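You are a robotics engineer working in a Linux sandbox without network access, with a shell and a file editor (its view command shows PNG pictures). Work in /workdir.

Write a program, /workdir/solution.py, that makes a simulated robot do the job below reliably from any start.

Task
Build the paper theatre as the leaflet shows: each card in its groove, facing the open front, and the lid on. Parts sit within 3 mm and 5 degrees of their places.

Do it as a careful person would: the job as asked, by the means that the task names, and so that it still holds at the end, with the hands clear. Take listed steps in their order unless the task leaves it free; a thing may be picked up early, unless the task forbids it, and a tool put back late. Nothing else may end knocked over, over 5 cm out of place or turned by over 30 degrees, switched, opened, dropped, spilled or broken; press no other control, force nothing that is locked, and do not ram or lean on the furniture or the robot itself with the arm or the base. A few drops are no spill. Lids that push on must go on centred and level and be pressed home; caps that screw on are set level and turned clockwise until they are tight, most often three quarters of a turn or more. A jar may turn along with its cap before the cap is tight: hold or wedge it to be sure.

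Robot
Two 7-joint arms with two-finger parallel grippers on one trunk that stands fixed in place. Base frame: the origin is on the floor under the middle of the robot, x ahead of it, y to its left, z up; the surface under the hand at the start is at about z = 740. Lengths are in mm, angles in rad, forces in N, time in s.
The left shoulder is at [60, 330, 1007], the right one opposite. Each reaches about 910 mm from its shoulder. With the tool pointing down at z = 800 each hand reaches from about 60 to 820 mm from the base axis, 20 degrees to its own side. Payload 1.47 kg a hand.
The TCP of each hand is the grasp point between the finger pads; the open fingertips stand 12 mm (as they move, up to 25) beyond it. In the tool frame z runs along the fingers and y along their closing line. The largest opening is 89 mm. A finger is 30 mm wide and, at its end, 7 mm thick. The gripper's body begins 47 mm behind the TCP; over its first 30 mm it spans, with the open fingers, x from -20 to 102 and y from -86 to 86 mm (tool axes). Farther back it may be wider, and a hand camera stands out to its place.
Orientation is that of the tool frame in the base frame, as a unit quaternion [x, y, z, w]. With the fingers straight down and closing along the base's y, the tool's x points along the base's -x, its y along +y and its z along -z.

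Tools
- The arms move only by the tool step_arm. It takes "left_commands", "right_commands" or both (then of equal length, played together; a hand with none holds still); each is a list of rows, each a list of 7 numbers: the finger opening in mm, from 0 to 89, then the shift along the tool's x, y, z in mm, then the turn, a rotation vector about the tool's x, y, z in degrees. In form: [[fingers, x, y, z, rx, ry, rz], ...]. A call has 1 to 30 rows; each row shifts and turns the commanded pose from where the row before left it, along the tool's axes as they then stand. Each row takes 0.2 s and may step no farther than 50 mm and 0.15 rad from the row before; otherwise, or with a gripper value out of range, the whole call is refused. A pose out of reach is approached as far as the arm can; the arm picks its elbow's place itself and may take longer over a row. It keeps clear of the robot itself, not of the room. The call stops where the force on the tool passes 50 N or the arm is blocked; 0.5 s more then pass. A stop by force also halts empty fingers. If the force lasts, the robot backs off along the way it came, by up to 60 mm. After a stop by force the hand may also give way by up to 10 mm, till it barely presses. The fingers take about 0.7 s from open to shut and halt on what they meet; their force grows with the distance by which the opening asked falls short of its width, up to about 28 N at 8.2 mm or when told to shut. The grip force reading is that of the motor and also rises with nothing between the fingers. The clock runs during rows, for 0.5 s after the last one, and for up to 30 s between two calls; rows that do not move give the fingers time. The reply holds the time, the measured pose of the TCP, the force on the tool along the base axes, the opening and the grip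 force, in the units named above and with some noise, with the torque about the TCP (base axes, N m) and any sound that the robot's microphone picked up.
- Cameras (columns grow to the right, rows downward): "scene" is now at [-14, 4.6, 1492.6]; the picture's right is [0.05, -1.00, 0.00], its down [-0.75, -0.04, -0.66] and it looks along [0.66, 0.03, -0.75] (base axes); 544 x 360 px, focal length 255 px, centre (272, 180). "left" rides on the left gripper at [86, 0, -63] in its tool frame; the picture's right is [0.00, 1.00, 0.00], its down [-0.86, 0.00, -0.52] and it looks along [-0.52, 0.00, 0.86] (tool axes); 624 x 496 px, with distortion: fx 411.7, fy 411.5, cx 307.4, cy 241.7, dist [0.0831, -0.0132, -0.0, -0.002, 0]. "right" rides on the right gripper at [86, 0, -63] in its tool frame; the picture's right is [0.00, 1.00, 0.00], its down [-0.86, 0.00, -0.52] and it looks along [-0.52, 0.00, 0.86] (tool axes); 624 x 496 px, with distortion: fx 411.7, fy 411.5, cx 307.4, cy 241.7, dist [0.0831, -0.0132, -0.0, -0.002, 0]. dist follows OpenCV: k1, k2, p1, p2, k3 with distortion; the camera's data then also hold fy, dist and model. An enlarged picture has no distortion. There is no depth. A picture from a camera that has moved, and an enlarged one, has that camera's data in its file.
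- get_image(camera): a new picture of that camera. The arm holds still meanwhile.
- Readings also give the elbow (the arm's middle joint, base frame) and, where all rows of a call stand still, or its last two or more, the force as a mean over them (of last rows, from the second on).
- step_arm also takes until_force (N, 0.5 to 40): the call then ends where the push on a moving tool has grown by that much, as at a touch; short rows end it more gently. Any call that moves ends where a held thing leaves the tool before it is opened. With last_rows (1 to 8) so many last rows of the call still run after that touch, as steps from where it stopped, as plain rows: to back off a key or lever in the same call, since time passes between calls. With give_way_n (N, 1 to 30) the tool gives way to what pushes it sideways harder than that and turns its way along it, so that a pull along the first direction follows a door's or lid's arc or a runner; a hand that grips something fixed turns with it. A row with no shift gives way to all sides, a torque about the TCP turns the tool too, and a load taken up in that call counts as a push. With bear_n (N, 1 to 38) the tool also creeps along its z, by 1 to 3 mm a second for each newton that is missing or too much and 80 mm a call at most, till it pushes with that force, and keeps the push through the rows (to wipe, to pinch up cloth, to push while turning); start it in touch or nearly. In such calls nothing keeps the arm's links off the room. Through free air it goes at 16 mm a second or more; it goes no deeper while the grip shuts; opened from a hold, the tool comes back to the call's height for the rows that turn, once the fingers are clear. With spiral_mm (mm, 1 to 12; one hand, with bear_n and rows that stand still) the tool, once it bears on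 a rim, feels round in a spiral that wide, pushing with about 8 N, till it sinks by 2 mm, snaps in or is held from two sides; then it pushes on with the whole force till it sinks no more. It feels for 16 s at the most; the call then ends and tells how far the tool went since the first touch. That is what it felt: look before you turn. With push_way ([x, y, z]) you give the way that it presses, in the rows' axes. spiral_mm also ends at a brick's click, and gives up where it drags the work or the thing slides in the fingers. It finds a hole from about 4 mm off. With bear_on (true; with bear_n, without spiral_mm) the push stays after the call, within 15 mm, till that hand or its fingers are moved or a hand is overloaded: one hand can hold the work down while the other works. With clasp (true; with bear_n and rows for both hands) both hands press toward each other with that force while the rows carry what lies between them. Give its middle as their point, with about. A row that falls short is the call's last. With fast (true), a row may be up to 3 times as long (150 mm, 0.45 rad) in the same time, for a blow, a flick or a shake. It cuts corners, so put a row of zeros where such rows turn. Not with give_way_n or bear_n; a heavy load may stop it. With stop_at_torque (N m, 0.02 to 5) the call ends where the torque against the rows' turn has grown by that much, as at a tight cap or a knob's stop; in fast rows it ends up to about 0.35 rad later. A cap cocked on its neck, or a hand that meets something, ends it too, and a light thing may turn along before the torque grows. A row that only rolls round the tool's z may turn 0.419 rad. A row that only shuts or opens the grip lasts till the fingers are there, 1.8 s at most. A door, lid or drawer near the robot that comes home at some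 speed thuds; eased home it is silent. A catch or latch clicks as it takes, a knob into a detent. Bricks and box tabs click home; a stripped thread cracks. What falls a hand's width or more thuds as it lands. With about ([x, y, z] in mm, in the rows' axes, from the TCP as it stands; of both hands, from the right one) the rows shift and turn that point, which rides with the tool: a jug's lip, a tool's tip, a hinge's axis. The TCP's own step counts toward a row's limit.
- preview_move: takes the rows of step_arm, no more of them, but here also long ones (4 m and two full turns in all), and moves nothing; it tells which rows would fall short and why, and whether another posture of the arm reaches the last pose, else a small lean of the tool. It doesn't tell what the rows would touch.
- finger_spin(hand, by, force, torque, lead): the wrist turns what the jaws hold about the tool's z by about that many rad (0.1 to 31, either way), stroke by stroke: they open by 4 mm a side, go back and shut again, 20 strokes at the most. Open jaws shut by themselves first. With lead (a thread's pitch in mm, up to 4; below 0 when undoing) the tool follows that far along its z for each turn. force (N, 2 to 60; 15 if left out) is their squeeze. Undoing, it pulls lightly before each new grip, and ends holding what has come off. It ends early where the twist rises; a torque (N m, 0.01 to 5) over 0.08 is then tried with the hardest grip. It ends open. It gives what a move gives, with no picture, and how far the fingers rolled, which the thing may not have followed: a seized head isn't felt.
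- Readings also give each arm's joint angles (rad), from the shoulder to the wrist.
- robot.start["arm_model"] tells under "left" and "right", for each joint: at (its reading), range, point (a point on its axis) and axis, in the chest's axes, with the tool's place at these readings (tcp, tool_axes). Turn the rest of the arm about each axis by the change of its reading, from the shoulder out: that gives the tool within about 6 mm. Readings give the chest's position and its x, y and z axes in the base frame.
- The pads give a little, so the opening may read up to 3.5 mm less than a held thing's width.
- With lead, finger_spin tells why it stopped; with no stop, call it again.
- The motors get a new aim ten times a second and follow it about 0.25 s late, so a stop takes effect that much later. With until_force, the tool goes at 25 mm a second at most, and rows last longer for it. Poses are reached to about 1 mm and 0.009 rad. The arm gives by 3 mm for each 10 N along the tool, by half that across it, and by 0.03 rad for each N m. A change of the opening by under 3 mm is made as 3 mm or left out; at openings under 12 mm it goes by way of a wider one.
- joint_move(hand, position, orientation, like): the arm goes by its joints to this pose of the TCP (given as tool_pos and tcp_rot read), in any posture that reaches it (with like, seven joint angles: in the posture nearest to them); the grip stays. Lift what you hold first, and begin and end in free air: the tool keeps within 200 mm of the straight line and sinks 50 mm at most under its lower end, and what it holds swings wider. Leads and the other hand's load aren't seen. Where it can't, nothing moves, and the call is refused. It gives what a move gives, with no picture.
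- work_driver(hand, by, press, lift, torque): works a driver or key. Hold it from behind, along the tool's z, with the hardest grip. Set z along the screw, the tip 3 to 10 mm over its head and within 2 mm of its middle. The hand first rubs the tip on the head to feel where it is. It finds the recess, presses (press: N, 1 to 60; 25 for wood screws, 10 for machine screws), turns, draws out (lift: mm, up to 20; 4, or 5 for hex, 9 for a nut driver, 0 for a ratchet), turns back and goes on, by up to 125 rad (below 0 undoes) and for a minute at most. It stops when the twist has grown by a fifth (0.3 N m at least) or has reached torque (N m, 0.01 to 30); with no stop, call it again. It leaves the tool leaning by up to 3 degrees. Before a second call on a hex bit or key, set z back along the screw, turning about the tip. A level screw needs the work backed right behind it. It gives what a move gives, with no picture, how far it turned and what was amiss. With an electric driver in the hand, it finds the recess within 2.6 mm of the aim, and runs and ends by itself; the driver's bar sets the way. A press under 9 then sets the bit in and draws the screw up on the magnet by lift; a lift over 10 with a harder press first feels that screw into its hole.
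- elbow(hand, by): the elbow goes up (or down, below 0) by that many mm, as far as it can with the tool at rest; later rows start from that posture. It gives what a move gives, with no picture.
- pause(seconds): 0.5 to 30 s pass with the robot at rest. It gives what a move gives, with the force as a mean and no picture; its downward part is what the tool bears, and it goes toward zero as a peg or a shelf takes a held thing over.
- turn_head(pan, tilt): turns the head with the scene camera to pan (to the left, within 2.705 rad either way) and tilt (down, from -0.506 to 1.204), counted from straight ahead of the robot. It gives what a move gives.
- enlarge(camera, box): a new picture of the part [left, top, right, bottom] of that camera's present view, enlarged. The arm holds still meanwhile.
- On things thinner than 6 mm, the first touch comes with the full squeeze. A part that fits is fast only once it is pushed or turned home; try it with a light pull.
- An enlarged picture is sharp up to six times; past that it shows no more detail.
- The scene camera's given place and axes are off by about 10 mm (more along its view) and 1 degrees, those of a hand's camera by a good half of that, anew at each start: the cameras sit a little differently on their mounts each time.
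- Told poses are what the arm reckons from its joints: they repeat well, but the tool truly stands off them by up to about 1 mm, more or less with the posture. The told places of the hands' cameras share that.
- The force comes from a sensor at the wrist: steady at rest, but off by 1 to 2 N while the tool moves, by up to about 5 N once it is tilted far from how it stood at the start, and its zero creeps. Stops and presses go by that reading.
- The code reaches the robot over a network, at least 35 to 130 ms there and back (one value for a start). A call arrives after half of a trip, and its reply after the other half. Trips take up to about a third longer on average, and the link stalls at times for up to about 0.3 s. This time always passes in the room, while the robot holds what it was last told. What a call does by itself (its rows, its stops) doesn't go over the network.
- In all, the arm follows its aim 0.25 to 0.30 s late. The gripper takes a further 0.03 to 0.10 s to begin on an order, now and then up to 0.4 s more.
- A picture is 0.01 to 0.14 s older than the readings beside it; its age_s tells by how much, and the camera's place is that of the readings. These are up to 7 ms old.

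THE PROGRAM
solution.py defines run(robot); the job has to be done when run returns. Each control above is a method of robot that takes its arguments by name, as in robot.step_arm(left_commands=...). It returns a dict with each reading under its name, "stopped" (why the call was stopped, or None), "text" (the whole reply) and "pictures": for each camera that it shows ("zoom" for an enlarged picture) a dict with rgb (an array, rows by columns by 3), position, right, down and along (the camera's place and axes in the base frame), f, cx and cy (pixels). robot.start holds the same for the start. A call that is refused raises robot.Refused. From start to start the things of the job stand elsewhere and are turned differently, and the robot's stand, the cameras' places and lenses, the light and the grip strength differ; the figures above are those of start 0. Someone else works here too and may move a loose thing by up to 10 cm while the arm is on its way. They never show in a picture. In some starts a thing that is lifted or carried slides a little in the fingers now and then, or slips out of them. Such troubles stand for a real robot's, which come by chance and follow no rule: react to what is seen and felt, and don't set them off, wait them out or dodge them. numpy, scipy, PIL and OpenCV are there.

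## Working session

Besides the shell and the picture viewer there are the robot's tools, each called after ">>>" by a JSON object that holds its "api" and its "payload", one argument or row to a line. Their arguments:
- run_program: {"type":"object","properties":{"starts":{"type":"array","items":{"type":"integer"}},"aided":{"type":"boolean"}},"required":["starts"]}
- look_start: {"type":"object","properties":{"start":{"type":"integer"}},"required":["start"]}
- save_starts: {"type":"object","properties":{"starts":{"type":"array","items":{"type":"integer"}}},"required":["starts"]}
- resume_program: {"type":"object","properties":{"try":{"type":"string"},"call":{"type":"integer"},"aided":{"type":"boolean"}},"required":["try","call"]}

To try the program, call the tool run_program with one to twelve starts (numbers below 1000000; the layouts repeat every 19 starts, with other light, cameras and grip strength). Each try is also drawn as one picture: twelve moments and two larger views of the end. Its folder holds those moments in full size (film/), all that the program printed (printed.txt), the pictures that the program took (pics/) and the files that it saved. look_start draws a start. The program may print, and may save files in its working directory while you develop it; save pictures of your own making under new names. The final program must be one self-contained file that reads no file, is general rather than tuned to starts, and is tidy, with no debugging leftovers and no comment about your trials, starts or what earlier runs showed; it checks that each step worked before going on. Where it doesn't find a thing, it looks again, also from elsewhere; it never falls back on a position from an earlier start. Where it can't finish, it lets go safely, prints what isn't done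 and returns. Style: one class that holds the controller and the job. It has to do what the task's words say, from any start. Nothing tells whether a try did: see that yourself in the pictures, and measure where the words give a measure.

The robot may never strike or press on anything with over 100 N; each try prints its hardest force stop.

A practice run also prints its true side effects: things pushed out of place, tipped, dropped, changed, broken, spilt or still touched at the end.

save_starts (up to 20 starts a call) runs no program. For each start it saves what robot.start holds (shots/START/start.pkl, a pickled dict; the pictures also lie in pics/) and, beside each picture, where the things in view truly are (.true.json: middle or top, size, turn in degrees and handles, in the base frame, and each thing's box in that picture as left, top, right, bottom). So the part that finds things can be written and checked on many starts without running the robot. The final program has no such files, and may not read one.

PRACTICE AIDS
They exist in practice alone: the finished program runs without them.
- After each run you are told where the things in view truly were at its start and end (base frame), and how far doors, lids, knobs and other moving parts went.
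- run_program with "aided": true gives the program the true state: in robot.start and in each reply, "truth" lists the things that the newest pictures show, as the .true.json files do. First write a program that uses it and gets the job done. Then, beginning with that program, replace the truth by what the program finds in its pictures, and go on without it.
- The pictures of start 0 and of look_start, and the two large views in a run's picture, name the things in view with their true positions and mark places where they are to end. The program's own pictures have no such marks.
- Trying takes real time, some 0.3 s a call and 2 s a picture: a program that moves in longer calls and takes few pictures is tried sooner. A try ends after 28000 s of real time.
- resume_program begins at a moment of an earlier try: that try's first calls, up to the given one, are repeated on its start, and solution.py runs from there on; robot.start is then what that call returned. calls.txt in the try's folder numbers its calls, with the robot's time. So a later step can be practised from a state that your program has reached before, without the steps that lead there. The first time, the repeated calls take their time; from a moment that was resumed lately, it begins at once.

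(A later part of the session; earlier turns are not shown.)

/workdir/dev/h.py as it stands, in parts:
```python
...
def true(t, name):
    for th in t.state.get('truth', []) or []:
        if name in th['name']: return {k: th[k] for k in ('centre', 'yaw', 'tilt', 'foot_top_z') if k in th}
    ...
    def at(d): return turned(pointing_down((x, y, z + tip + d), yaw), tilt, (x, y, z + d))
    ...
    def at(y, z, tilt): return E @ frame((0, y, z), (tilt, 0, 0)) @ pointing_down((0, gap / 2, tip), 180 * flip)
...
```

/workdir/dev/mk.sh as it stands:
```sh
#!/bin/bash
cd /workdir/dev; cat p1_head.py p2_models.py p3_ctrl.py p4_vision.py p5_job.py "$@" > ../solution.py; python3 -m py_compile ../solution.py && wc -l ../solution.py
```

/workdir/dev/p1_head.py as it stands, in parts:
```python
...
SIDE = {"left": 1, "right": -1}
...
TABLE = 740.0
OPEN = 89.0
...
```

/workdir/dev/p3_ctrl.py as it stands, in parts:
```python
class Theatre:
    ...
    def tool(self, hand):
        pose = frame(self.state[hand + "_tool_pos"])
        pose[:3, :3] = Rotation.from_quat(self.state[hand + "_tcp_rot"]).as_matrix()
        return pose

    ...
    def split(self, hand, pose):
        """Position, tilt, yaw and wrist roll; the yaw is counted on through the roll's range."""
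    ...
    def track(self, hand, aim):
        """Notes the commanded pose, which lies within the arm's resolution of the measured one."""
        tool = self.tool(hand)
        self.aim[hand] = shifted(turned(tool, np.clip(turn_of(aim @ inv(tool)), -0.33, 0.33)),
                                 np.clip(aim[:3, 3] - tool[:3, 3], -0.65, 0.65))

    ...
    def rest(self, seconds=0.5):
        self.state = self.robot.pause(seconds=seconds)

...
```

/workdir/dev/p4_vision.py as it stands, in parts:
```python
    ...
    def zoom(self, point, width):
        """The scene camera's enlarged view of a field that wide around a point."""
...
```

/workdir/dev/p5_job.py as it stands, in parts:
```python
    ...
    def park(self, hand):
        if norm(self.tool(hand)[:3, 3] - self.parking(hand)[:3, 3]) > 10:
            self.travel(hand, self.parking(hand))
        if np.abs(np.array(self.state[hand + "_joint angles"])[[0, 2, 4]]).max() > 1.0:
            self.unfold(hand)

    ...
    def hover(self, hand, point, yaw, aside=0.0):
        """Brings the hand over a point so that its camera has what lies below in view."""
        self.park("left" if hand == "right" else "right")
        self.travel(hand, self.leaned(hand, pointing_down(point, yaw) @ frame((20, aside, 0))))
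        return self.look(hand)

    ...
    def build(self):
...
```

```bash
cd /workdir/dev; cat debug.py h.py x8.py lib.py lg.sh last.py
```

```text
import pickle, traceback, time
_log = open('log.txt', 'w'); _views = []
def _fmt(a):
    if isinstance(a, np.ndarray) and a.shape == (4, 4): return '<' + ' '.join(f'{v:.2f}' for v in np.r_[a[:3, 3], turn_of(a)]) + '>'
    if isinstance(a, (float, np.floating)): return f'{a:.2f}'
    if isinstance(a, (list, tuple, np.ndarray)): return '[' + ' '.join(_fmt(v) for v in a) + ']'
    if isinstance(a, dict): return f"view{a['id']}:{a['camera']}" if 'told' in a else '{' + ' '.join(f'{k}:{_fmt(v)}' for k, v in a.items()) + '}'
    return str(a)
def _note(self, *a):
    _log.write(f"{self.state['t']:.1f} #{self.robot.count} " + ' '.join(_fmt(v) for v in a) + '\n'); _log.flush()
Theatre.note = _note
_view = Theatre.view
def _v(self, camera, picture):
    v = _view(self, camera, picture); v['id'] = len(_views)
    _views.append(dict(hand=camera, pic={**picture, 'rgb': cv2.imencode('.png', picture['rgb'])[1]}, mount=dict(self.mount), place=dict(self.place),
                       st={k: x for k, x in self.state.items() if k not in ('pictures', 'truth', 'arm_model', 'text')}))
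    return v
Theatre.view = _v
def _wrap(name, args):
    f = getattr(Theatre, name)
    def g(self, *a, **k):
        try: r = f(self, *a, **k)
        except RuntimeError as e:
            if not getattr(e, 'seen', 0): self.note('RAISED', name, e); e.seen = 1
            raise
        self.note(name, *a[:args], '->', r); return r
    setattr(Theatre, name, g)
for _n, _k in dict(locate=2, calibrate=1, calibrate_head=0, work_place=0, wall_hold=1, grip=2, **globals().get('TRACE', {})).items():
    if hasattr(Theatre, _n): _wrap(_n, _k)
class _Robot:
    def __init__(self, robot): self._r = robot; self.count = 0; self.start = robot.start; self.Refused = robot.Refused
    def __getattr__(self, name):
        f = getattr(self._r, name)
        def g(**k):
            r = f(**k); self.count += 1
            if r.get('stopped'): _log.write(f"   STOP #{self.count} {name}: {r['stopped'][:75]} F {r.get('left_wrist_force')} {r.get('right_wrist_force')} T {r.get('left_torque')} {r.get('right_torque')} gap {r.get('left_finger_gap')} {r.get('right_finger_gap')}\n")
            for key in r:
                if 'sound' in key and r[key]: _log.write(f"   SOUND #{self.count} {r[key]}\n")
            return r
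        return g
_run = run
def run(robot):
    t0 = time.time()
    try: _run(_Robot(robot))
    except Exception:
        _log.write(traceback.format_exc()); print(traceback.format_exc().splitlines()[-1])
    _log.write(f'real {time.time()-t0:.0f}\n'); _log.flush()
    pickle.dump(_views, open('views.pkl', 'wb'))

import glob
def resumed(robot, name, index):
    d = sorted(glob.glob(f'/workdir/runs/{name}*'))[-1]
    l = pickle.load(open(d + '/views.pkl', 'rb'))[index]
    st = dict(robot.start)
    if 'arm_model' not in st: st['arm_model'] = pickle.load(open('/workdir/shots/0/start.pkl', 'rb'))['arm_model']
    robot.start = st
    t = Theatre(robot); t.mount = dict(l['mount']); t.place = dict(l['place'])
    t.opening = {h: (0.0 if st[h + '_finger_gap'] < 4 else round(st[h + '_finger_gap'])) for h in SIDE}
    t.overview = t.look('scene')
    return t
def true(t, name):
    for th in t.state.get('truth', []) or []:
        if name in th['name']: return {k: th[k] for k in ('centre', 'yaw', 'tilt', 'foot_top_z') if k in th}
def touch(t, h, x, y, yaw, op, force=3, tilt=(0, 0, 0), z=740, down=6):
    t.opening[h] = op
    tip = 25 - 0.0021 * (op - 15) ** 2
    def at(d): return turned(pointing_down((x, y, z + tip + d), yaw), tilt, (x, y, z + d))
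    t.travel(h, at(12 + 0.3 * norm(tilt)))
    t.move(h, at(-down), step=1.5, until=3)
    if force: t.play(h, t.still(h, 5), bear_n=force)
    t.note('touch', op, t.tool(h), t.state[h + '_wrist_force']); t.track(h, t.tool(h))
def up(t, h, name=None):
    t.track(h, t.tool(h)); t.move(h, shifted(t.tool(h), UP * 60))
    if name: t.zoom(t.tool(h)[:3, 3] - UP * 80, 500); t.note(name, true(t, name))
def slide(t, h, shift, force, step=10, parts=2):
    for i in range(parts):
        o = {'bear_n': force} if force else {}
        t.play(h, t.rows(h, [shifted(t.aim[h], np.array(shift) / parts)], step), **o)
        t.aim[h] = shifted(t.aim[h], np.array(shift) / parts); t.track(h, t.aim[h])
        t.note('  slid', t.tool(h)[:3, 3], t.state[h + '_wrist_force'])
def scoop(t, h, near, yaw, L, flip, push, gap=40.0, t0=3.0, t1=20.0, over=0.2, floor=740.0, step=4, shots=()):
    """near: middle of the near edge; yaw: frame whose +y is the push direction."""
    t.opening[h] = gap
    tip = 25 - 0.0021 * (gap - 15) ** 2
    E = upright((*near, floor), yaw)
    def at(y, z, tilt): return E @ frame((0, y, z), (tilt, 0, 0)) @ pointing_down((0, gap / 2, tip), 180 * flip)
    t.travel(h, at(-8, 12, t0))
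    t.move(h, at(-8, -6, t0), step=1.5, until=3)
    t.play(h, t.still(h, 5), bear_n=1.5); t.track(h, t.tool(h))
    P = lambda: carry(inv(E) @ t.tool(h), (0, gap / 2 * (1 if flip else -1), tip))
    t.note('down', P(), t.state[h + '_wrist_force'])
    z0 = P()[2]
    t.play(h, t.rows(h, [at(push, P()[2], t0)], 3), bear_n=1.5); t.track(h, t.tool(h))
    t.note(' push', P(), t.state[h + '_wrist_force']); z0 = P()[2]
    y0 = P()[1]
    way = []
    for a in np.radians(np.arange(2, 41, 2)):
        way.append(at(y0 + L * (1 - np.cos(a)) + over * L * np.sin(a), z0 + L * np.sin(a), t0 + (t1 - t0) * min(a / 0.5, 1)))
    t.move(h, *way, step=step); t.note('arc', P(), t.state[h + '_wrist_force'])
    t.zoom(carry(E, (0, y0 + 45, 40)), 300); t.look(h)
    a = np.radians(90 - t1); y1 = y0 + L + over * L * 0.4
    t.move(h, at(y1 - (L - 20) * np.cos(a) - 10, z0 + (L - 20) * np.sin(a), t1), step=4); t.note('up', P(), t.state[h + '_wrist_force'])
    t.zoom(carry(E, (0, y0 + 45, 40)), 300); t.look(h)
    t.grip(h, 0.0); t.note('shut', t.state[h + '_wrist_force'])
    t.move(h, shifted(t.tool(h), UP * 40), step=10)
    t.zoom(carry(E, (0, y0 + 45, 40)), 300); t.look(h)
def push(t, h, card, edge, length, radius=None, op=60.0, force=6, step=8, floor=740.0, pitch=2.0):
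    """card: flat frame (x width, y toward top); edge: 0..3 quarter turns of the push direction from +x."""
    half = (60, 45)[edge % 2]; t.opening[h] = op; tip = 25 - 0.0021 * (op - 15) ** 2
    F = card @ frame(turn=(0, 0, 90 * edge))
    def moved(s): return F @ (frame((s, 0, 0)) if radius is None or s < 0 else frame((0, radius, 0), (0, 0, np.degrees(s / radius))) @ frame((0, -radius, 0)))
    holds = [frame((-half, 0, 0), (0, pitch, 0)) @ pointing_down((-15, 0, tip), f) for f in (0, 180)]
    hold = min(holds, key=lambda q: max(abs(t.split(h, moved(s) @ q)[1]) for s in (0, length)))
    start = moved(-7) @ hold
    t.travel(h, shifted(start, UP * 12)); t.move(h, shifted(start, UP * -6), step=1.5, until=3)
    t.play(h, t.still(h, 4), bear_n=force); t.track(h, t.tool(h)); dz = t.aim[h][2, 3] - start[2, 3]
    t.note('down', dz, t.state[h + '_wrist_force'])
    t.play(h, t.rows(h, [shifted(moved(s) @ hold, UP * dz) for s in np.linspace(0, length, int(length / step) + 1)], step + 4) + t.still(h), bear_n=force)
    t.note('pushed', t.state[h + '_wrist_force'], inv(moved(length) @ hold) @ t.tool(h)); t.track(h, t.tool(h))
    t.move(h, t.aim[h] @ frame((0, 0, -3)), shifted(t.aim[h], UP * 120))
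    t.look(h)
    return moved(length) @ frame(turn=(0, 0, -90 * edge))

def _run(robot):
    t = Theatre(robot); rng = np.random.default_rng(int(abs(robot.start['left_tool_pos'][0]) * 10))
    for hand in SIDE: t.unfold(hand)
    t.state = robot.turn_head(pan=0.1, tilt=0.85); t.overview = t.look('scene')
    t.survey(); t.set_out_case(); t.survey()
    def record(hand, name, when, at):
        t.rest(1.0); t.opening[hand] = OPEN; t.track(hand, t.tool(hand))
        a = t.hover(hand, (*at[:2], TABLE + 290), 180); th = true(t, name)
        c = th['centre'] if th else at
        b = [t.hover(hand, (c[0], c[1], TABLE + 250), y) for y in (110, 250)]
        th = true(t, name) or th
        t.park(hand); z = t.zoom((at[0], at[1], TABLE + 40), 640)
        t.note('DROP', name, when, at, th or true(t, name), a, *b, z, t.place['case'])
    for name in ORDER + ['lid']:
        try:
            hand, held = t.take_lid() if name == 'lid' else t.take_card(name)
            if name != 'lid' and rng.random() < 0.3:
                t.insert_card(hand, name, held); t.park(hand); continue
            if name == 'lid': goal = frame((2, 2, 148), (-3, 3, 0))
            else: goal = frame((1.5 + rng.normal() * 0.8, GROOVES[ORDER.index(name)] + rng.normal(), 178), (0, 4, 0))
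            pose = t.place['case'] @ goal @ inv(held)
            way = [t.leaned(hand, shifted(e, UP * (TRAVEL - e[2, 3]))) for e in (t.tool(hand), pose) if e[2, 3] < TRAVEL - 5]
            rows = t.rows(hand, way + [pose], 40); n = len(rows); rows += t.still(hand, 4); rows = [list(r) for r in rows]
            k = int(rng.integers(0, n + 3))
            for r in rows[k:]: r[0] = 45.0 if name == 'lid' else 14.0
            t.opening[hand] = rows[-1][0]
            t.play(hand, rows[:k + 3])
            record(hand, name, f'{k}/{n}', t.tool(hand)[:3, 3])
        except RuntimeError as e:
            t.note('ERR', name, e)
            if 'slipped' in str(e): record(hand, name, 'real', t.tool(hand)[:3, 3])
            else:
                for hand in SIDE:
                    t.opening[hand] = 40.0; t.track(hand, t.tool(hand)); t.park(hand)
import pickle, types, time
exec(''.join(open('/workdir/dev/'+f).read() for f in ['p1_head.py','p2_models.py','p3_ctrl.py','p4_vision.py']))
from truth import start, truth
from mont import mont
def offline():
    return Theatre(types.SimpleNamespace(start=start(0)))
def mk(t,l):
    t.state=l['st']; v=t.view(l['hand'],l['pic']); v['rgb']=l['pic']['rgb']; return v
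def tpose(tr,n):
    c=list(tr[n]['centre']); c[2]={'case':740,'lid':758}.get(n,791); return upright(c,tr[n]['yaw'])
def draw(t,v,things,mount=None,sc=1):
    eye=v['told']@(mount or t.mount)[v['camera']]
    im=cv2.resize(np.ascontiguousarray(v['image'][:,:,::-1]).astype(np.uint8),None,fx=sc,fy=sc,interpolation=cv2.INTER_CUBIC)
    solids=things
    for n,p in things:
        m=t.match(v,eye,n,p,solids,2)
        if m is None: continue
        px=project(v,carry(inv(eye)@p,m[0])); good=(np.abs(((px-m[1])*m[2]).sum(1))<1.2)&(m[3]>0)
        for q,nn,g in zip((px+.5)*sc-.5,m[2],good):
            d=nn[::-1]*(1,-1)*2*sc
            cv2.line(im,tuple(np.round((q-d)*16).astype(int)),tuple(np.round((q+d)*16).astype(int)),(0,255,0) if g else (0,0,255),1,cv2.LINE_AA,4)
    return im
def diff(a,b):
    d=inv(b)@a; return np.round(np.r_[d[:3,3],turn_of(d)],2)
exec(open('/workdir/dev/p5_job.py').read().split('def run(')[0].join(['class Theatre(Theatre):\n','']))
import glob
class Run:
    def __init__(s,name):
        s.dir=sorted(glob.glob(f'/workdir/runs/{name}*'))[-1]; s.log=pickle.load(open(s.dir+'/views.pkl','rb')); s.t=offline()
    def __call__(s,i):
        l=s.log[i]; l=dict(l,pic=dict(l['pic'],rgb=cv2.imdecode(l['pic']['rgb'],1)))
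        s.t.mount=dict(l['mount']); s.t.place=dict(l['place']); return mk(s.t,l)
def fm(a): return '<' + ' '.join(f'{v:.2f}' for v in np.r_[a[:3, 3], turn_of(a)]) + '>'
#!/bin/bash
# compact log view
grep -v -E "locate view[0-9]+:scene (standing|lid)" $(ls -d /workdir/runs/$1*|tail -1)/log.txt | grep -v -E "${2:-XXXX}" | cut -c1-${3:-190}
import sys
from lib import *
name=sorted(glob.glob('/workdir/runs/*'))[-1].split('/')[-1]
R=Run(name); n=len(R.log); k=int(sys.argv[1]); cols=int(sys.argv[2]); sc=float(sys.argv[3])
ids=[i for i in range(n) if len(sys.argv)<5 or R.log[i]['hand'] in sys.argv[4]][-k:]
mont([cv2.putText(cv2.resize(R(i)['rgb'][:,:,::-1],(624,int(624*R(i)['rgb'].shape[0]/R(i)['rgb'].shape[1]))),str(i),(5,30),0,1,(0,255,0),2) for i in ids],cols,'m.png',scale=sc)
```

```bash
cd /workdir/dev; for i in 2 3 4 5 6 7; do echo "== x$i"; cat x$i.py | cut -c1-200; done; ls ../runs
```

```text
== x2

def _run(robot):
    t = resumed(robot, '014_start101', 22)
    h = 'left'
    for hh in SIDE: t.unfold(hh); t.note(hh, t.state[hh + '_joint angles'])
    def touch(x, y, yaw, op):
        t.opening[h] = op
        tip = FINGERTIP - 12 * (op / OPEN) ** 2
        t.travel(h, pointing_down((x, y, 740 + tip + 12), yaw))
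        t.move(h, pointing_down((x, y, 740 + tip - 6), yaw), step=1.5, until=3)
        t.note('touch', op, t.tool(h), t.state[h + '_wrist_force'])
        t.play(h, t.still(h, 10), bear_n=4)
        t.note('bear', op, t.tool(h), t.state[h + '_wrist_force'], t.state['text'][:200])
    def up():
        t.track(h, t.tool(h)); t.move(h, shifted(t.tool(h), UP * 40))
    touch(647, 24, 90, 0.0)
    for op in (20, 30, 38, 44, 48, 52, 56, 60):
        t.opening[h] = op
        t.play(h, t.still(h, 6), bear_n=3)
        t.note('open', op, t.tool(h), t.state[h + '_wrist_force'], t.state[h + '_finger_gap'], t.state[h + '_gripper_force'])
    up(); t.zoom((647, 24, 760), 300); t.look(h); t.note(true(t, 'arch'))
    t.play(h, t.still(h, 1)); t.move(h, shifted(t.tool(h), UP * -37), step=5, until=3); t.grip(h, 20.0); up()
    touch(300, 451, 180, 0.0)
    t.track(h, t.tool(h))
    t.play(h, t.rows(h, [shifted(t.tool(h), (0, 100, 0))], 10) + t.still(h), bear_n=4)
    t.note('dragged', t.tool(h), t.state[h + '_wrist_force'], t.state['text'][:200])
    up(); t.look(h); t.note(true(t, 'mountain'))
    touch(378 - 35, 281, 180, 70.0)
    t.track(h, t.tool(h))
    c = (378, 281, 740)
    t.play(h, t.rows(h, [turned(t.tool(h), (0, 0, -a), c) for a in range(5, 91, 5)], 10) + t.still(h), bear_n=4)
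    t.note('turned', t.tool(h), t.state[h + '_wrist_force'], t.state['text'][:200])
    up(); t.look(h); t.note(true(t, 'pine'))
    t.park(h); t.zoom((400, 300, 740), 1000)
    t.state = robot.turn_head(pan=0.9, tilt=1.0); t.look('scene')
    t.state = robot.turn_head(pan=-0.9, tilt=1.0); t.look('scene')
== x3

PINCH = 45.0
def _run(robot):
    t = resumed(robot, '014_start102', 33)
    t.survey()
    for name in ORDER[:2]: t.models["case"]["boxes"].append(carry(t.seat(name), [-CARD, CARD]))
    for name in ORDER[2:]: t.install_card(name)
== x4

def _run(robot):
    t = resumed(robot, '014_start101', 22)
    for hh in SIDE: t.unfold(hh)
    h = 'right'
    y = -421
    for force, step, tilt in ((1.5, 5, (0, 0, 0)), (10, 5, (0, 0, 0)), (4, 1.5, (0, 0, 0)), (4, 5, (0, 25, 0)), (4, 5, (25, 0, 0))):
        t.note('PRESS', force, step, tilt)
        touch(t, h, 283, y - 15, 180, 0.0, force, tilt); slide(t, h, (0, 30, 0), force, step); up(t, h)
        t.look(h); tr = true(t, 'sky'); t.note(tr); y = tr['centre'][1] if tr else y
    t.park(h); h = 'left'
    t.note('PUSH narrow side')
    touch(t, h, 378 - 45 - 22, 281, 180, 60.0, 2); slide(t, h, (47, 0, 0), 2, 5); up(t, h); t.look(h); t.note(true(t, 'pine'))
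    t.note('PUSH outer face')
    touch(t, h, 282, 451 - 60 - 15, 180, 0.0, 2); slide(t, h, (0, 48, 0), 2, 5); up(t, h); t.look(h); t.note(true(t, 'mountain'))
    t.note('PUSH in window, no bear')
    touch(t, h, 281, 151, 180, 0.0, 0); slide(t, h, (0, 80, 0), 0, 5); up(t, h); t.look(h); t.note(true(t, 'orchard'))
    t.park(h)
    t.state = robot.turn_head(pan=0.9, tilt=1.0); t.look('scene')
    t.state = robot.turn_head(pan=-0.9, tilt=1.0); t.look('scene')
== x5

def _run(robot):
    t = resumed(robot, '014_start101', 22)
    for hh in SIDE: t.unfold(hh)
    scoop(t, 'left', (333, 281), -90, 90, 1, 36)
    t.note(true(t, 'pine'))
== x6

def _run(robot):
    t = resumed(robot, '014_start101', 22)
    for hh in SIDE: t.unfold(hh)
    h = 'left'; gap = 40.0; t.opening[h] = gap; tip = 23.7; flip = 1
    x, y = 333, 281
    for t0, fw, rise, step in ((2.5, 10, 10, 5), (0, 10, 10, 5), (6, 10, 10, 5), (2.5, 6, 12, 10)):
        E = upright((x, y, 740), -90)
        def at(y, z, tilt): return E @ frame((0, y, z), (tilt, 0, 0)) @ pointing_down((0, gap / 2, tip), 180 * flip)
        P = lambda: carry(inv(E) @ t.tool(h), (0, gap / 2 * (1 if flip else -1), tip))
        push = 34 if x == 333 else 1.5
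        t.travel(h, at(-10, 12, t0)); t.move(h, at(-10, -6, t0), step=1.5, until=3); z0 = P()[2]
        t.move(h, at(-10, z0 - 2, t0)); t.aim[h] = at(-10, z0 - 2, t0); t.note('pressed', t0, z0, P(), t.state[h + '_wrist_force'])
        t.move(h, at(push, z0 - 2, t0), at(push + fw + 2, z0 + rise, t0), step=step); t.note('risen', P(), t.state[h + '_wrist_force'])
        t.look(h); t.note(true(t, 'pine'))
        t.move(h, at(push - 15, z0 + 40, t0)); t.look(h); tr = true(t, 'pine'); t.note(tr); x = tr['centre'][0] - 45; y = tr['centre'][1]
== x7

def _run(robot):
    t = resumed(robot, '014_start101', 22)
    for hh in SIDE: t.unfold(hh)
    h = 'left'
    c = upright((282, 451, 740), 90)
    c = push(t, h, c, 0, 170); t.note(c, true(t, 'mountain'))
    c = push(t, h, c, 3, 150, 150, op=80); t.note(c, true(t, 'mountain'))
    c = push(t, h, c, 1, 150, -150, op=80); t.note(c, true(t, 'mountain'))
    c = push(t, h, c, 3, 100, -110, op=80); t.note(c, true(t, 'mountain'))
    c = push(t, h, c, 1, 100, 110, op=80); t.note(c, true(t, 'mountain'))
    t.park(h)
    for x in (170, 300):
      for y in (580, 650):
        for down in (0, 20):
          for swing in (0, 30):
            for roll in (90, -90):
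                pose = turned(frame((x - 35, y, 745), (0, 90 + down, 0)) @ frame(turn=(0, 0, roll)), (0, 0, swing))
                rows = t.rows(h, [shifted(pose, UP * 200), pose], 400)
                r = robot.preview_move(left_commands=[[float(v) for v in row] for row in rows[:30]])
                t.note(x, y, down, swing, roll, len(rows), r['text'][:230].replace('\n', ' '))
    t.note(list(r))
002_start0
003_start0
004_start5
005_start5
006_start3
007_start14
007_start7
008_start19
008_start20
008_start21
008_start22
008_start23
008_start24
008_start25
008_start27
008_start28
009_start3
010_start3
011_start3
012_start3
013_start3
014_start100
014_start101
014_start102
014_start103
014_start104
014_start105
015_start101
016_start101
017_start101
018_start102
019_start101
020_start101
021_start101
022_start101
023_start101
024_start101
025_start110
025_start111
025_start112
025_start113
025_start114
025_start115
025_start116
025_start117
```

```bash
cd /workdir/runs; ls 014_start102 014_start102/film; tail -5 014_start102/log.txt | cut -c1-200; grep -E "STOP|SOUND" 014_start102/log.txt 014_start104/log.txt | cut -c1-220 | tail -20
```

```text
014_start102:
calls.txt
film
film.png
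log.txt
pics
printed.txt
solution.py
views.pkl

014_start102/film:
00_0s.png
01_9s.png
02_36s.png
03_43s.png
04_56s.png
05_77s.png
06_92s.png
07_112s.png
08_128s.png
09_146s.png
10_172s.png
11_183s.png
    held = self.line_up(hand, name, held, dipped(2.6, 5))
  File "solution.py", line 771, in line_up
    raise RuntimeError(f"the {name} slipped out of the fingers")
RuntimeError: the pine slipped out of the fingers
real 204
014_start102/log.txt:   STOP #92 step_arm: stopped in row 16 (left hand): the held thing left the tool; the commanded  F [0.2, 0.3, -0.5] [0.5, 0.1, 0.4] T [-0.01, 0.04, 0.01] [-0.01, 0.06, 0.01] gap 0.0 20.0
014_start104/log.txt:   STOP #132 step_arm: stopped in row 4 (right hand): the held thing left the tool; the commanded  F [0.0, 0.1, -0.2] [-0.1, 0.3, 0.1] T [-0.02, -0.01, -0.02] [-0.06, -0.01, 0.0] gap 20.1 0.0
```

```bash
cd /workdir/runs; grep -h DROP 025_start11*/log.txt | sed -e 's/view\([0-9]*\):[a-z]*/v\1/g' | cut -d' ' -f4- | cut -c1-170; ls 025_start110/film | head -20
```

```text
sky 16/15 [491.90 22.90 967.70] {centre:[491.00 27.00 859.00] yaw:-90.00 tilt:31 foot_top_z:[790.00 928.00]} v23 v24 v25 v26 <450.06 27.38 740.00 0.13 -0.07 -90.07>
pine 2/15 [636.60 308.00 975.40] {centre:[631.00 368.00 753.00] yaw:-85.00 tilt:98 foot_top_z:[746.00 760.00]} v53 v54 v55 v56 <438.54 20.81 739.73 0.01 -0.09 -94.06>
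cottage 6/15 [528.50 -149.90 974.30] {centre:[533.00 -168.00 759.00] yaw:-105.00 tilt:90 foot_top_z:[758.00 760.00]} v58 v59 v60 v61 <438.54 20.81 739.73 0.01 -0.09 -94.0
fence 12/13 [406.60 17.60 967.70] {centre:[295.00 30.00 745.00] yaw:-92.00 tilt:84 foot_top_z:[740.00 751.00]} v68 v69 v70 v71 <438.87 20.19 740.04 -0.06 -0.03 -94.46>
lid 5/14 [486.20 -133.50 975.40] {centre:[513.00 -231.00 763.00] yaw:-76.00 tilt:0 foot_top_z:[746.00 780.00]} v78 v79 v80 v81 <438.67 20.05 739.78 -0.02 -0.10 -94.50>
mountain 13/12 [477.10 35.40 968.30] {centre:[476.00 35.00 874.00] yaw:-90.00 tilt:13 foot_top_z:[817.00 931.00]} v28 v29 v30 v31 <448.54 39.61 740.09 -0.06 -0.03 -90.03>
pine 1/16 [630.00 414.00 975.40] {centre:[649.00 448.00 791.00] yaw:-91.00 tilt:0 foot_top_z:[746.00 836.00]} v33 v34 v35 v36 <448.54 39.61 740.09 -0.06 -0.03 -90.03>
cottage 5/13 [524.20 -97.60 974.90] {centre:[537.00 -168.00 759.00] yaw:-95.00 tilt:90 foot_top_z:[758.00 760.00]} v38 v39 v40 v41 <448.54 39.61 740.09 -0.06 -0.03 -90.03
orchard 7/15 [452.80 186.30 975.00] {centre:[418.00 279.00 744.00] yaw:-90.00 tilt:94 foot_top_z:[740.00 748.00]} v43 v44 v45 v46 <448.54 39.61 740.09 -0.06 -0.03 -90.03>
arch 16/15 [401.30 36.40 968.70] {centre:[306.00 61.00 741.00] yaw:-108.00 tilt:90 foot_top_z:[740.00 742.00]} v71 v72 v73 v74 <448.42 35.12 739.97 -0.12 0.03 -94.67>
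lid 3/12 [513.20 -98.50 974.60] {centre:[529.00 -130.00 763.00] yaw:-93.00 tilt:0 foot_top_z:[746.00 780.00]} v76 v77 v78 v79 <448.42 35.12 739.97 -0.12 0.03 -94.67>
sky 6/14 [573.70 -75.80 975.50] {centre:[623.00 -148.00 791.00] yaw:-92.00 tilt:9 foot_top_z:[746.00 835.00]} v40 v41 v42 v43 <441.93 51.32 740.00 0.08 -0.15 -90.08>
mountain 0/11 [561.30 303.00 974.10] {centre:[514.00 302.00 753.00] yaw:-88.00 tilt:98 foot_top_z:[746.00 760.00]} v45 v46 v47 v48 <441.93 51.32 740.00 0.08 -0.15 -90.08>
cottage 3/13 [552.50 -159.70 974.90] {centre:[565.00 -253.00 762.00] yaw:-95.00 tilt:95 foot_top_z:[746.00 778.00]} v55 v56 v57 v58 <441.53 50.55 739.55 0.03 -0.10 -90.05
orchard 16/14 [423.50 47.60 967.90] {centre:[424.00 49.00 860.00] yaw:-90.00 tilt:29 foot_top_z:[792.00 929.00]} v60 v61 v62 v63 <441.53 50.55 739.55 0.03 -0.10 -90.05>
fence 14/12 [407.70 45.50 968.90] {centre:[409.00 49.00 870.00] yaw:-94.00 tilt:31 foot_top_z:[801.00 940.00]} v65 v66 v67 v68 <441.53 50.55 739.55 0.03 -0.10 -90.05>
lid 8/12 [444.50 47.10 945.60] {centre:[448.00 -60.00 812.00] yaw:-81.00 tilt:49 foot_top_z:[743.00 881.00]} v100 v101 v102 v103 <441.41 50.34 739.70 0.01 -0.10 -90.03>
sky 5/15 [596.30 -171.70 975.10] {centre:[625.00 -246.00 788.00] yaw:-101.00 tilt:22 foot_top_z:[746.00 830.00]} v23 v24 v25 v26 <449.80 27.16 740.00 0.10 0.06 -90.09>
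mountain 8/11 [476.50 21.90 967.50] {centre:[557.00 176.00 745.00] yaw:14.00 tilt:86 foot_top_z:[740.00 750.00]} v28 v29 v30 v31 <449.80 27.16 740.00 0.10 0.06 -90.09>
pine 9/15 [496.40 91.60 973.70] {centre:[487.00 167.00 746.00] yaw:-89.00 tilt:91 foot_top_z:[740.00 752.00]} v33 v34 v35 v36 <449.80 27.16 740.00 0.10 0.06 -90.09>
cottage 7/14 [488.90 -78.60 974.30] {centre:[463.00 -158.00 759.00] yaw:-108.00 tilt:90 foot_top_z:[758.00 760.00]} v38 v39 v40 v41 <449.80 27.16 740.00 0.10 0.06 -90.09>
orchard 11/14 [432.20 21.30 968.50] {centre:[343.00 238.00 741.00] yaw:135.00 tilt:90 foot_top_z:[740.00 742.00]} v43 v44 v45 v46 <449.80 27.16 740.00 0.10 0.06 -90.09>
arch 1/15 [708.10 247.50 975.20] {centre:[776.00 269.00 773.00] yaw:-94.00 tilt:71 foot_top_z:[758.00 788.00]} v53 v54 v55 v56 <449.94 27.44 739.92 0.10 0.04 -90.10>
lid 3/13 [515.70 -133.00 974.80] {centre:[530.00 -163.00 766.00] yaw:-103.00 tilt:3 foot_top_z:[746.00 787.00]} v58 v59 v60 v61 <449.94 27.44 739.92 0.10 0.04 -90.10>
cottage 13/14 [444.90 25.30 967.30] {centre:[438.00 27.00 860.00] yaw:-80.00 tilt:34 foot_top_z:[795.00 924.00]} v38 v39 v40 v41 <449.76 28.91 739.97 -0.03 -0.03 -89.78>
orchard 1/14 [536.30 361.30 974.50] {centre:[505.00 403.00 751.00] yaw:-97.00 tilt:102 foot_top_z:[740.00 761.00]} v43 v44 v45 v46 <449.76 28.91 739.97 -0.03 -0.03 -89.78
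arch 13/15 [403.50 24.10 968.00] {centre:[397.00 49.00 855.00] yaw:-85.00 tilt:75 foot_top_z:[841.00 869.00]} v69 v70 v71 v72 <450.05 28.98 739.92 -0.10 -0.07 -89.68>
lid 12/13 [453.80 25.70 914.90] {centre:[452.00 29.00 863.00] yaw:-85.00 tilt:3 foot_top_z:[842.00 884.00]} v74 v75 v76 v77 <450.05 28.98 739.92 -0.10 -0.07 -89.68>
sky 1/14 [651.80 -259.30 975.60] {centre:[624.00 -291.00 759.00] yaw:-90.00 tilt:90 foot_top_z:[758.00 760.00]} v23 v24 v25 v26 <451.00 30.07 740.00 -0.02 -0.10 -90.17>
mountain 10/11 [476.10 25.90 967.70] {centre:[471.00 34.00 856.00] yaw:-78.00 tilt:40 foot_top_z:[789.00 924.00]} v28 v29 v30 v31 <451.00 30.07 740.00 -0.02 -0.10 -90.17>
cottage 14/13 [446.10 25.00 967.00] {centre:[446.00 32.00 887.00] yaw:-89.00 tilt:5 foot_top_z:[842.00 932.00]} v50 v51 v52 v53 <450.40 29.69 739.92 -0.06 0.03 -90.20>
orchard 10/14 [433.40 25.80 975.40] {centre:[505.00 234.00 747.00] yaw:6.00 tilt:90 foot_top_z:[746.00 748.00]} v55 v56 v57 v58 <450.40 29.69 739.92 -0.06 0.03 -90.20>
sky 15/14 [441.90 74.10 967.90] {centre:[442.00 80.00 797.00] yaw:-90.00 tilt:0 foot_top_z:[752.00 842.00]} v23 v24 v25 v26 <400.97 81.35 740.00 0.12 0.12 -89.83>
mountain 13/14 [427.80 74.70 968.10] {centre:[422.00 79.00 859.00] yaw:-82.00 tilt:34 foot_top_z:[793.00 925.00]} v28 v29 v30 v31 <400.97 81.35 740.00 0.12 0.12 -89.83>
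cottage 11/14 [389.60 69.90 968.80] {centre:[439.00 64.00 858.00] yaw:-91.00 tilt:40 foot_top_z:[785.00 931.00]} v62 v63 v64 v65 <393.47 75.74 740.30 -0.03 0.02 -95.05>
orchard 9/16 [410.60 183.90 975.20] {centre:[397.00 292.00 741.00] yaw:-89.00 tilt:90 foot_top_z:[740.00 742.00]} v67 v68 v69 v70 <393.47 75.74 740.30 -0.03 0.02 -95.05>
fence 0/13 [676.60 -42.10 976.30] {centre:[679.00 -41.00 791.00] yaw:-81.00 tilt:0 foot_top_z:[746.00 836.00]} v72 v73 v74 v75 <393.47 75.74 740.30 -0.03 0.02 -95.05>
arch 0/18 [763.80 411.80 972.70] {centre:[716.00 406.00 753.00] yaw:-83.00 tilt:98 foot_top_z:[746.00 760.00]} v77 v78 v79 v80 <393.47 75.74 740.30 -0.03 0.02 -95.05>
sky 6/14 [564.70 -65.90 975.30] {centre:[568.00 -140.00 755.00] yaw:-92.00 tilt:80 foot_top_z:[746.00 764.00]} v23 v24 v25 v26 <449.72 69.25 740.00 0.04 0.02 -90.06>
mountain 10/11 [474.40 64.00 968.50] {centre:[473.00 64.00 874.00] yaw:-89.00 tilt:12 foot_top_z:[819.00 930.00]} v28 v29 v30 v31 <449.72 69.25 740.00 0.04 0.02 -90.06>
pine 16/15 [458.50 65.00 969.20] {centre:[462.00 71.00 799.00] yaw:-90.00 tilt:0 foot_top_z:[754.00 844.00]} v33 v34 v35 v36 <449.72 69.25 740.00 0.04 0.02 -90.06>
fence 5/12 [497.90 -7.40 975.00] {centre:[543.00 -43.00 753.00] yaw:-110.00 tilt:90 foot_top_z:[740.00 766.00]} v48 v49 v50 v51 <449.84 69.52 740.04 -0.00 -0.03 -90.20>
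lid 4/12 [473.80 -50.10 974.70] {centre:[488.00 -129.00 764.00] yaw:-89.00 tilt:1 foot_top_z:[746.00 782.00]} v58 v59 v60 v61 <449.55 69.27 740.09 -0.02 -0.04 -89.92>
00_0s.png
01_29s.png
02_46s.png
03_77s.png
04_104s.png
05_135s.png
06_160s.png
07_202s.png
08_240s.png
09_302s.png
10_355s.png
11_434s.png
```

```bash
cd /workdir/runs; python3 -c "
import cv2,glob,numpy as np
ims=[cv2.imread(sorted(glob.glob(f'{d}/film/*'))[-1]) for d in ('014_start102','014_start104')]
print([i.shape for i in ims]); cv2.imwrite('/workdir/dev/m.png',np.hstack(ims))"
```

```text
[(400, 640, 3), (400, 640, 3)]
```

View /workdir/dev/m.png

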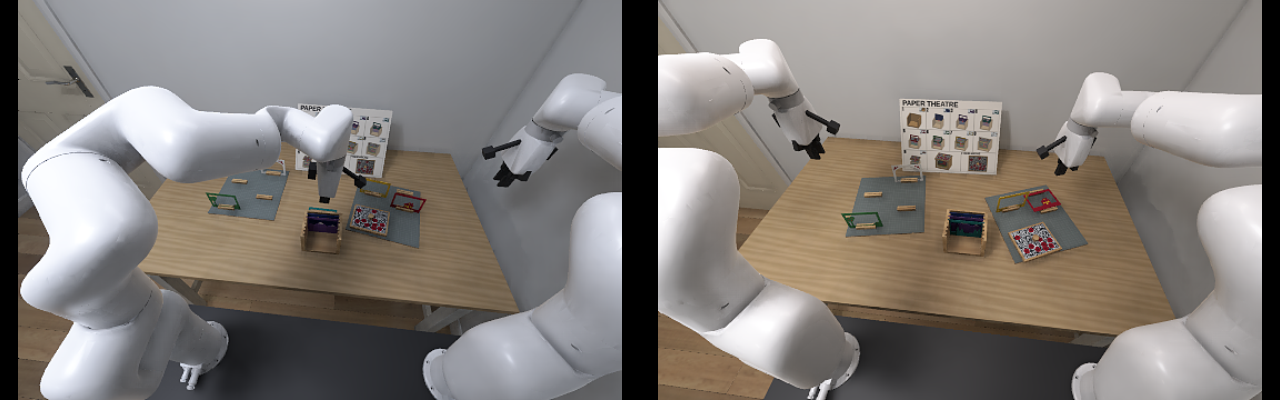

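```bash
cd /workdir/dev; cat > x9.py <<'EOF'

def _run(robot):
    t = Theatre(robot)
    try:
        t.build()
    except RuntimeError as e:
        print(e)
        if 'slipped' not in str(e): return
        name = str(e).split()[1]; hand = [h for h in SIDE if t.opening[h] == 0][0]; at = t.tool(hand)[:3, 3]
        t.note('SLIP', name, hand, t.tool(hand))
        t.rest(1.0); t.opening[hand] = OPEN; t.track(hand, t.tool(hand))
        a = t.hover(hand, (*at[:2], TABLE + 290), 180); th = true(t, name)
        c = th['centre'] if th else at
        b = [t.hover(hand, (c[0], c[1], TABLE + 250), y) for y in (110, 250)]
        th = true(t, name) or th
        t.park(hand); z = t.zoom((at[0], at[1], TABLE + 40), 640)
        t.note('DROP', name, 'real', at, th or true(t, name), a, *b, z, t.place['case'])
EOF
./mk.sh debug.py h.py x9.py
```

```text
1048 ../solution.py
```

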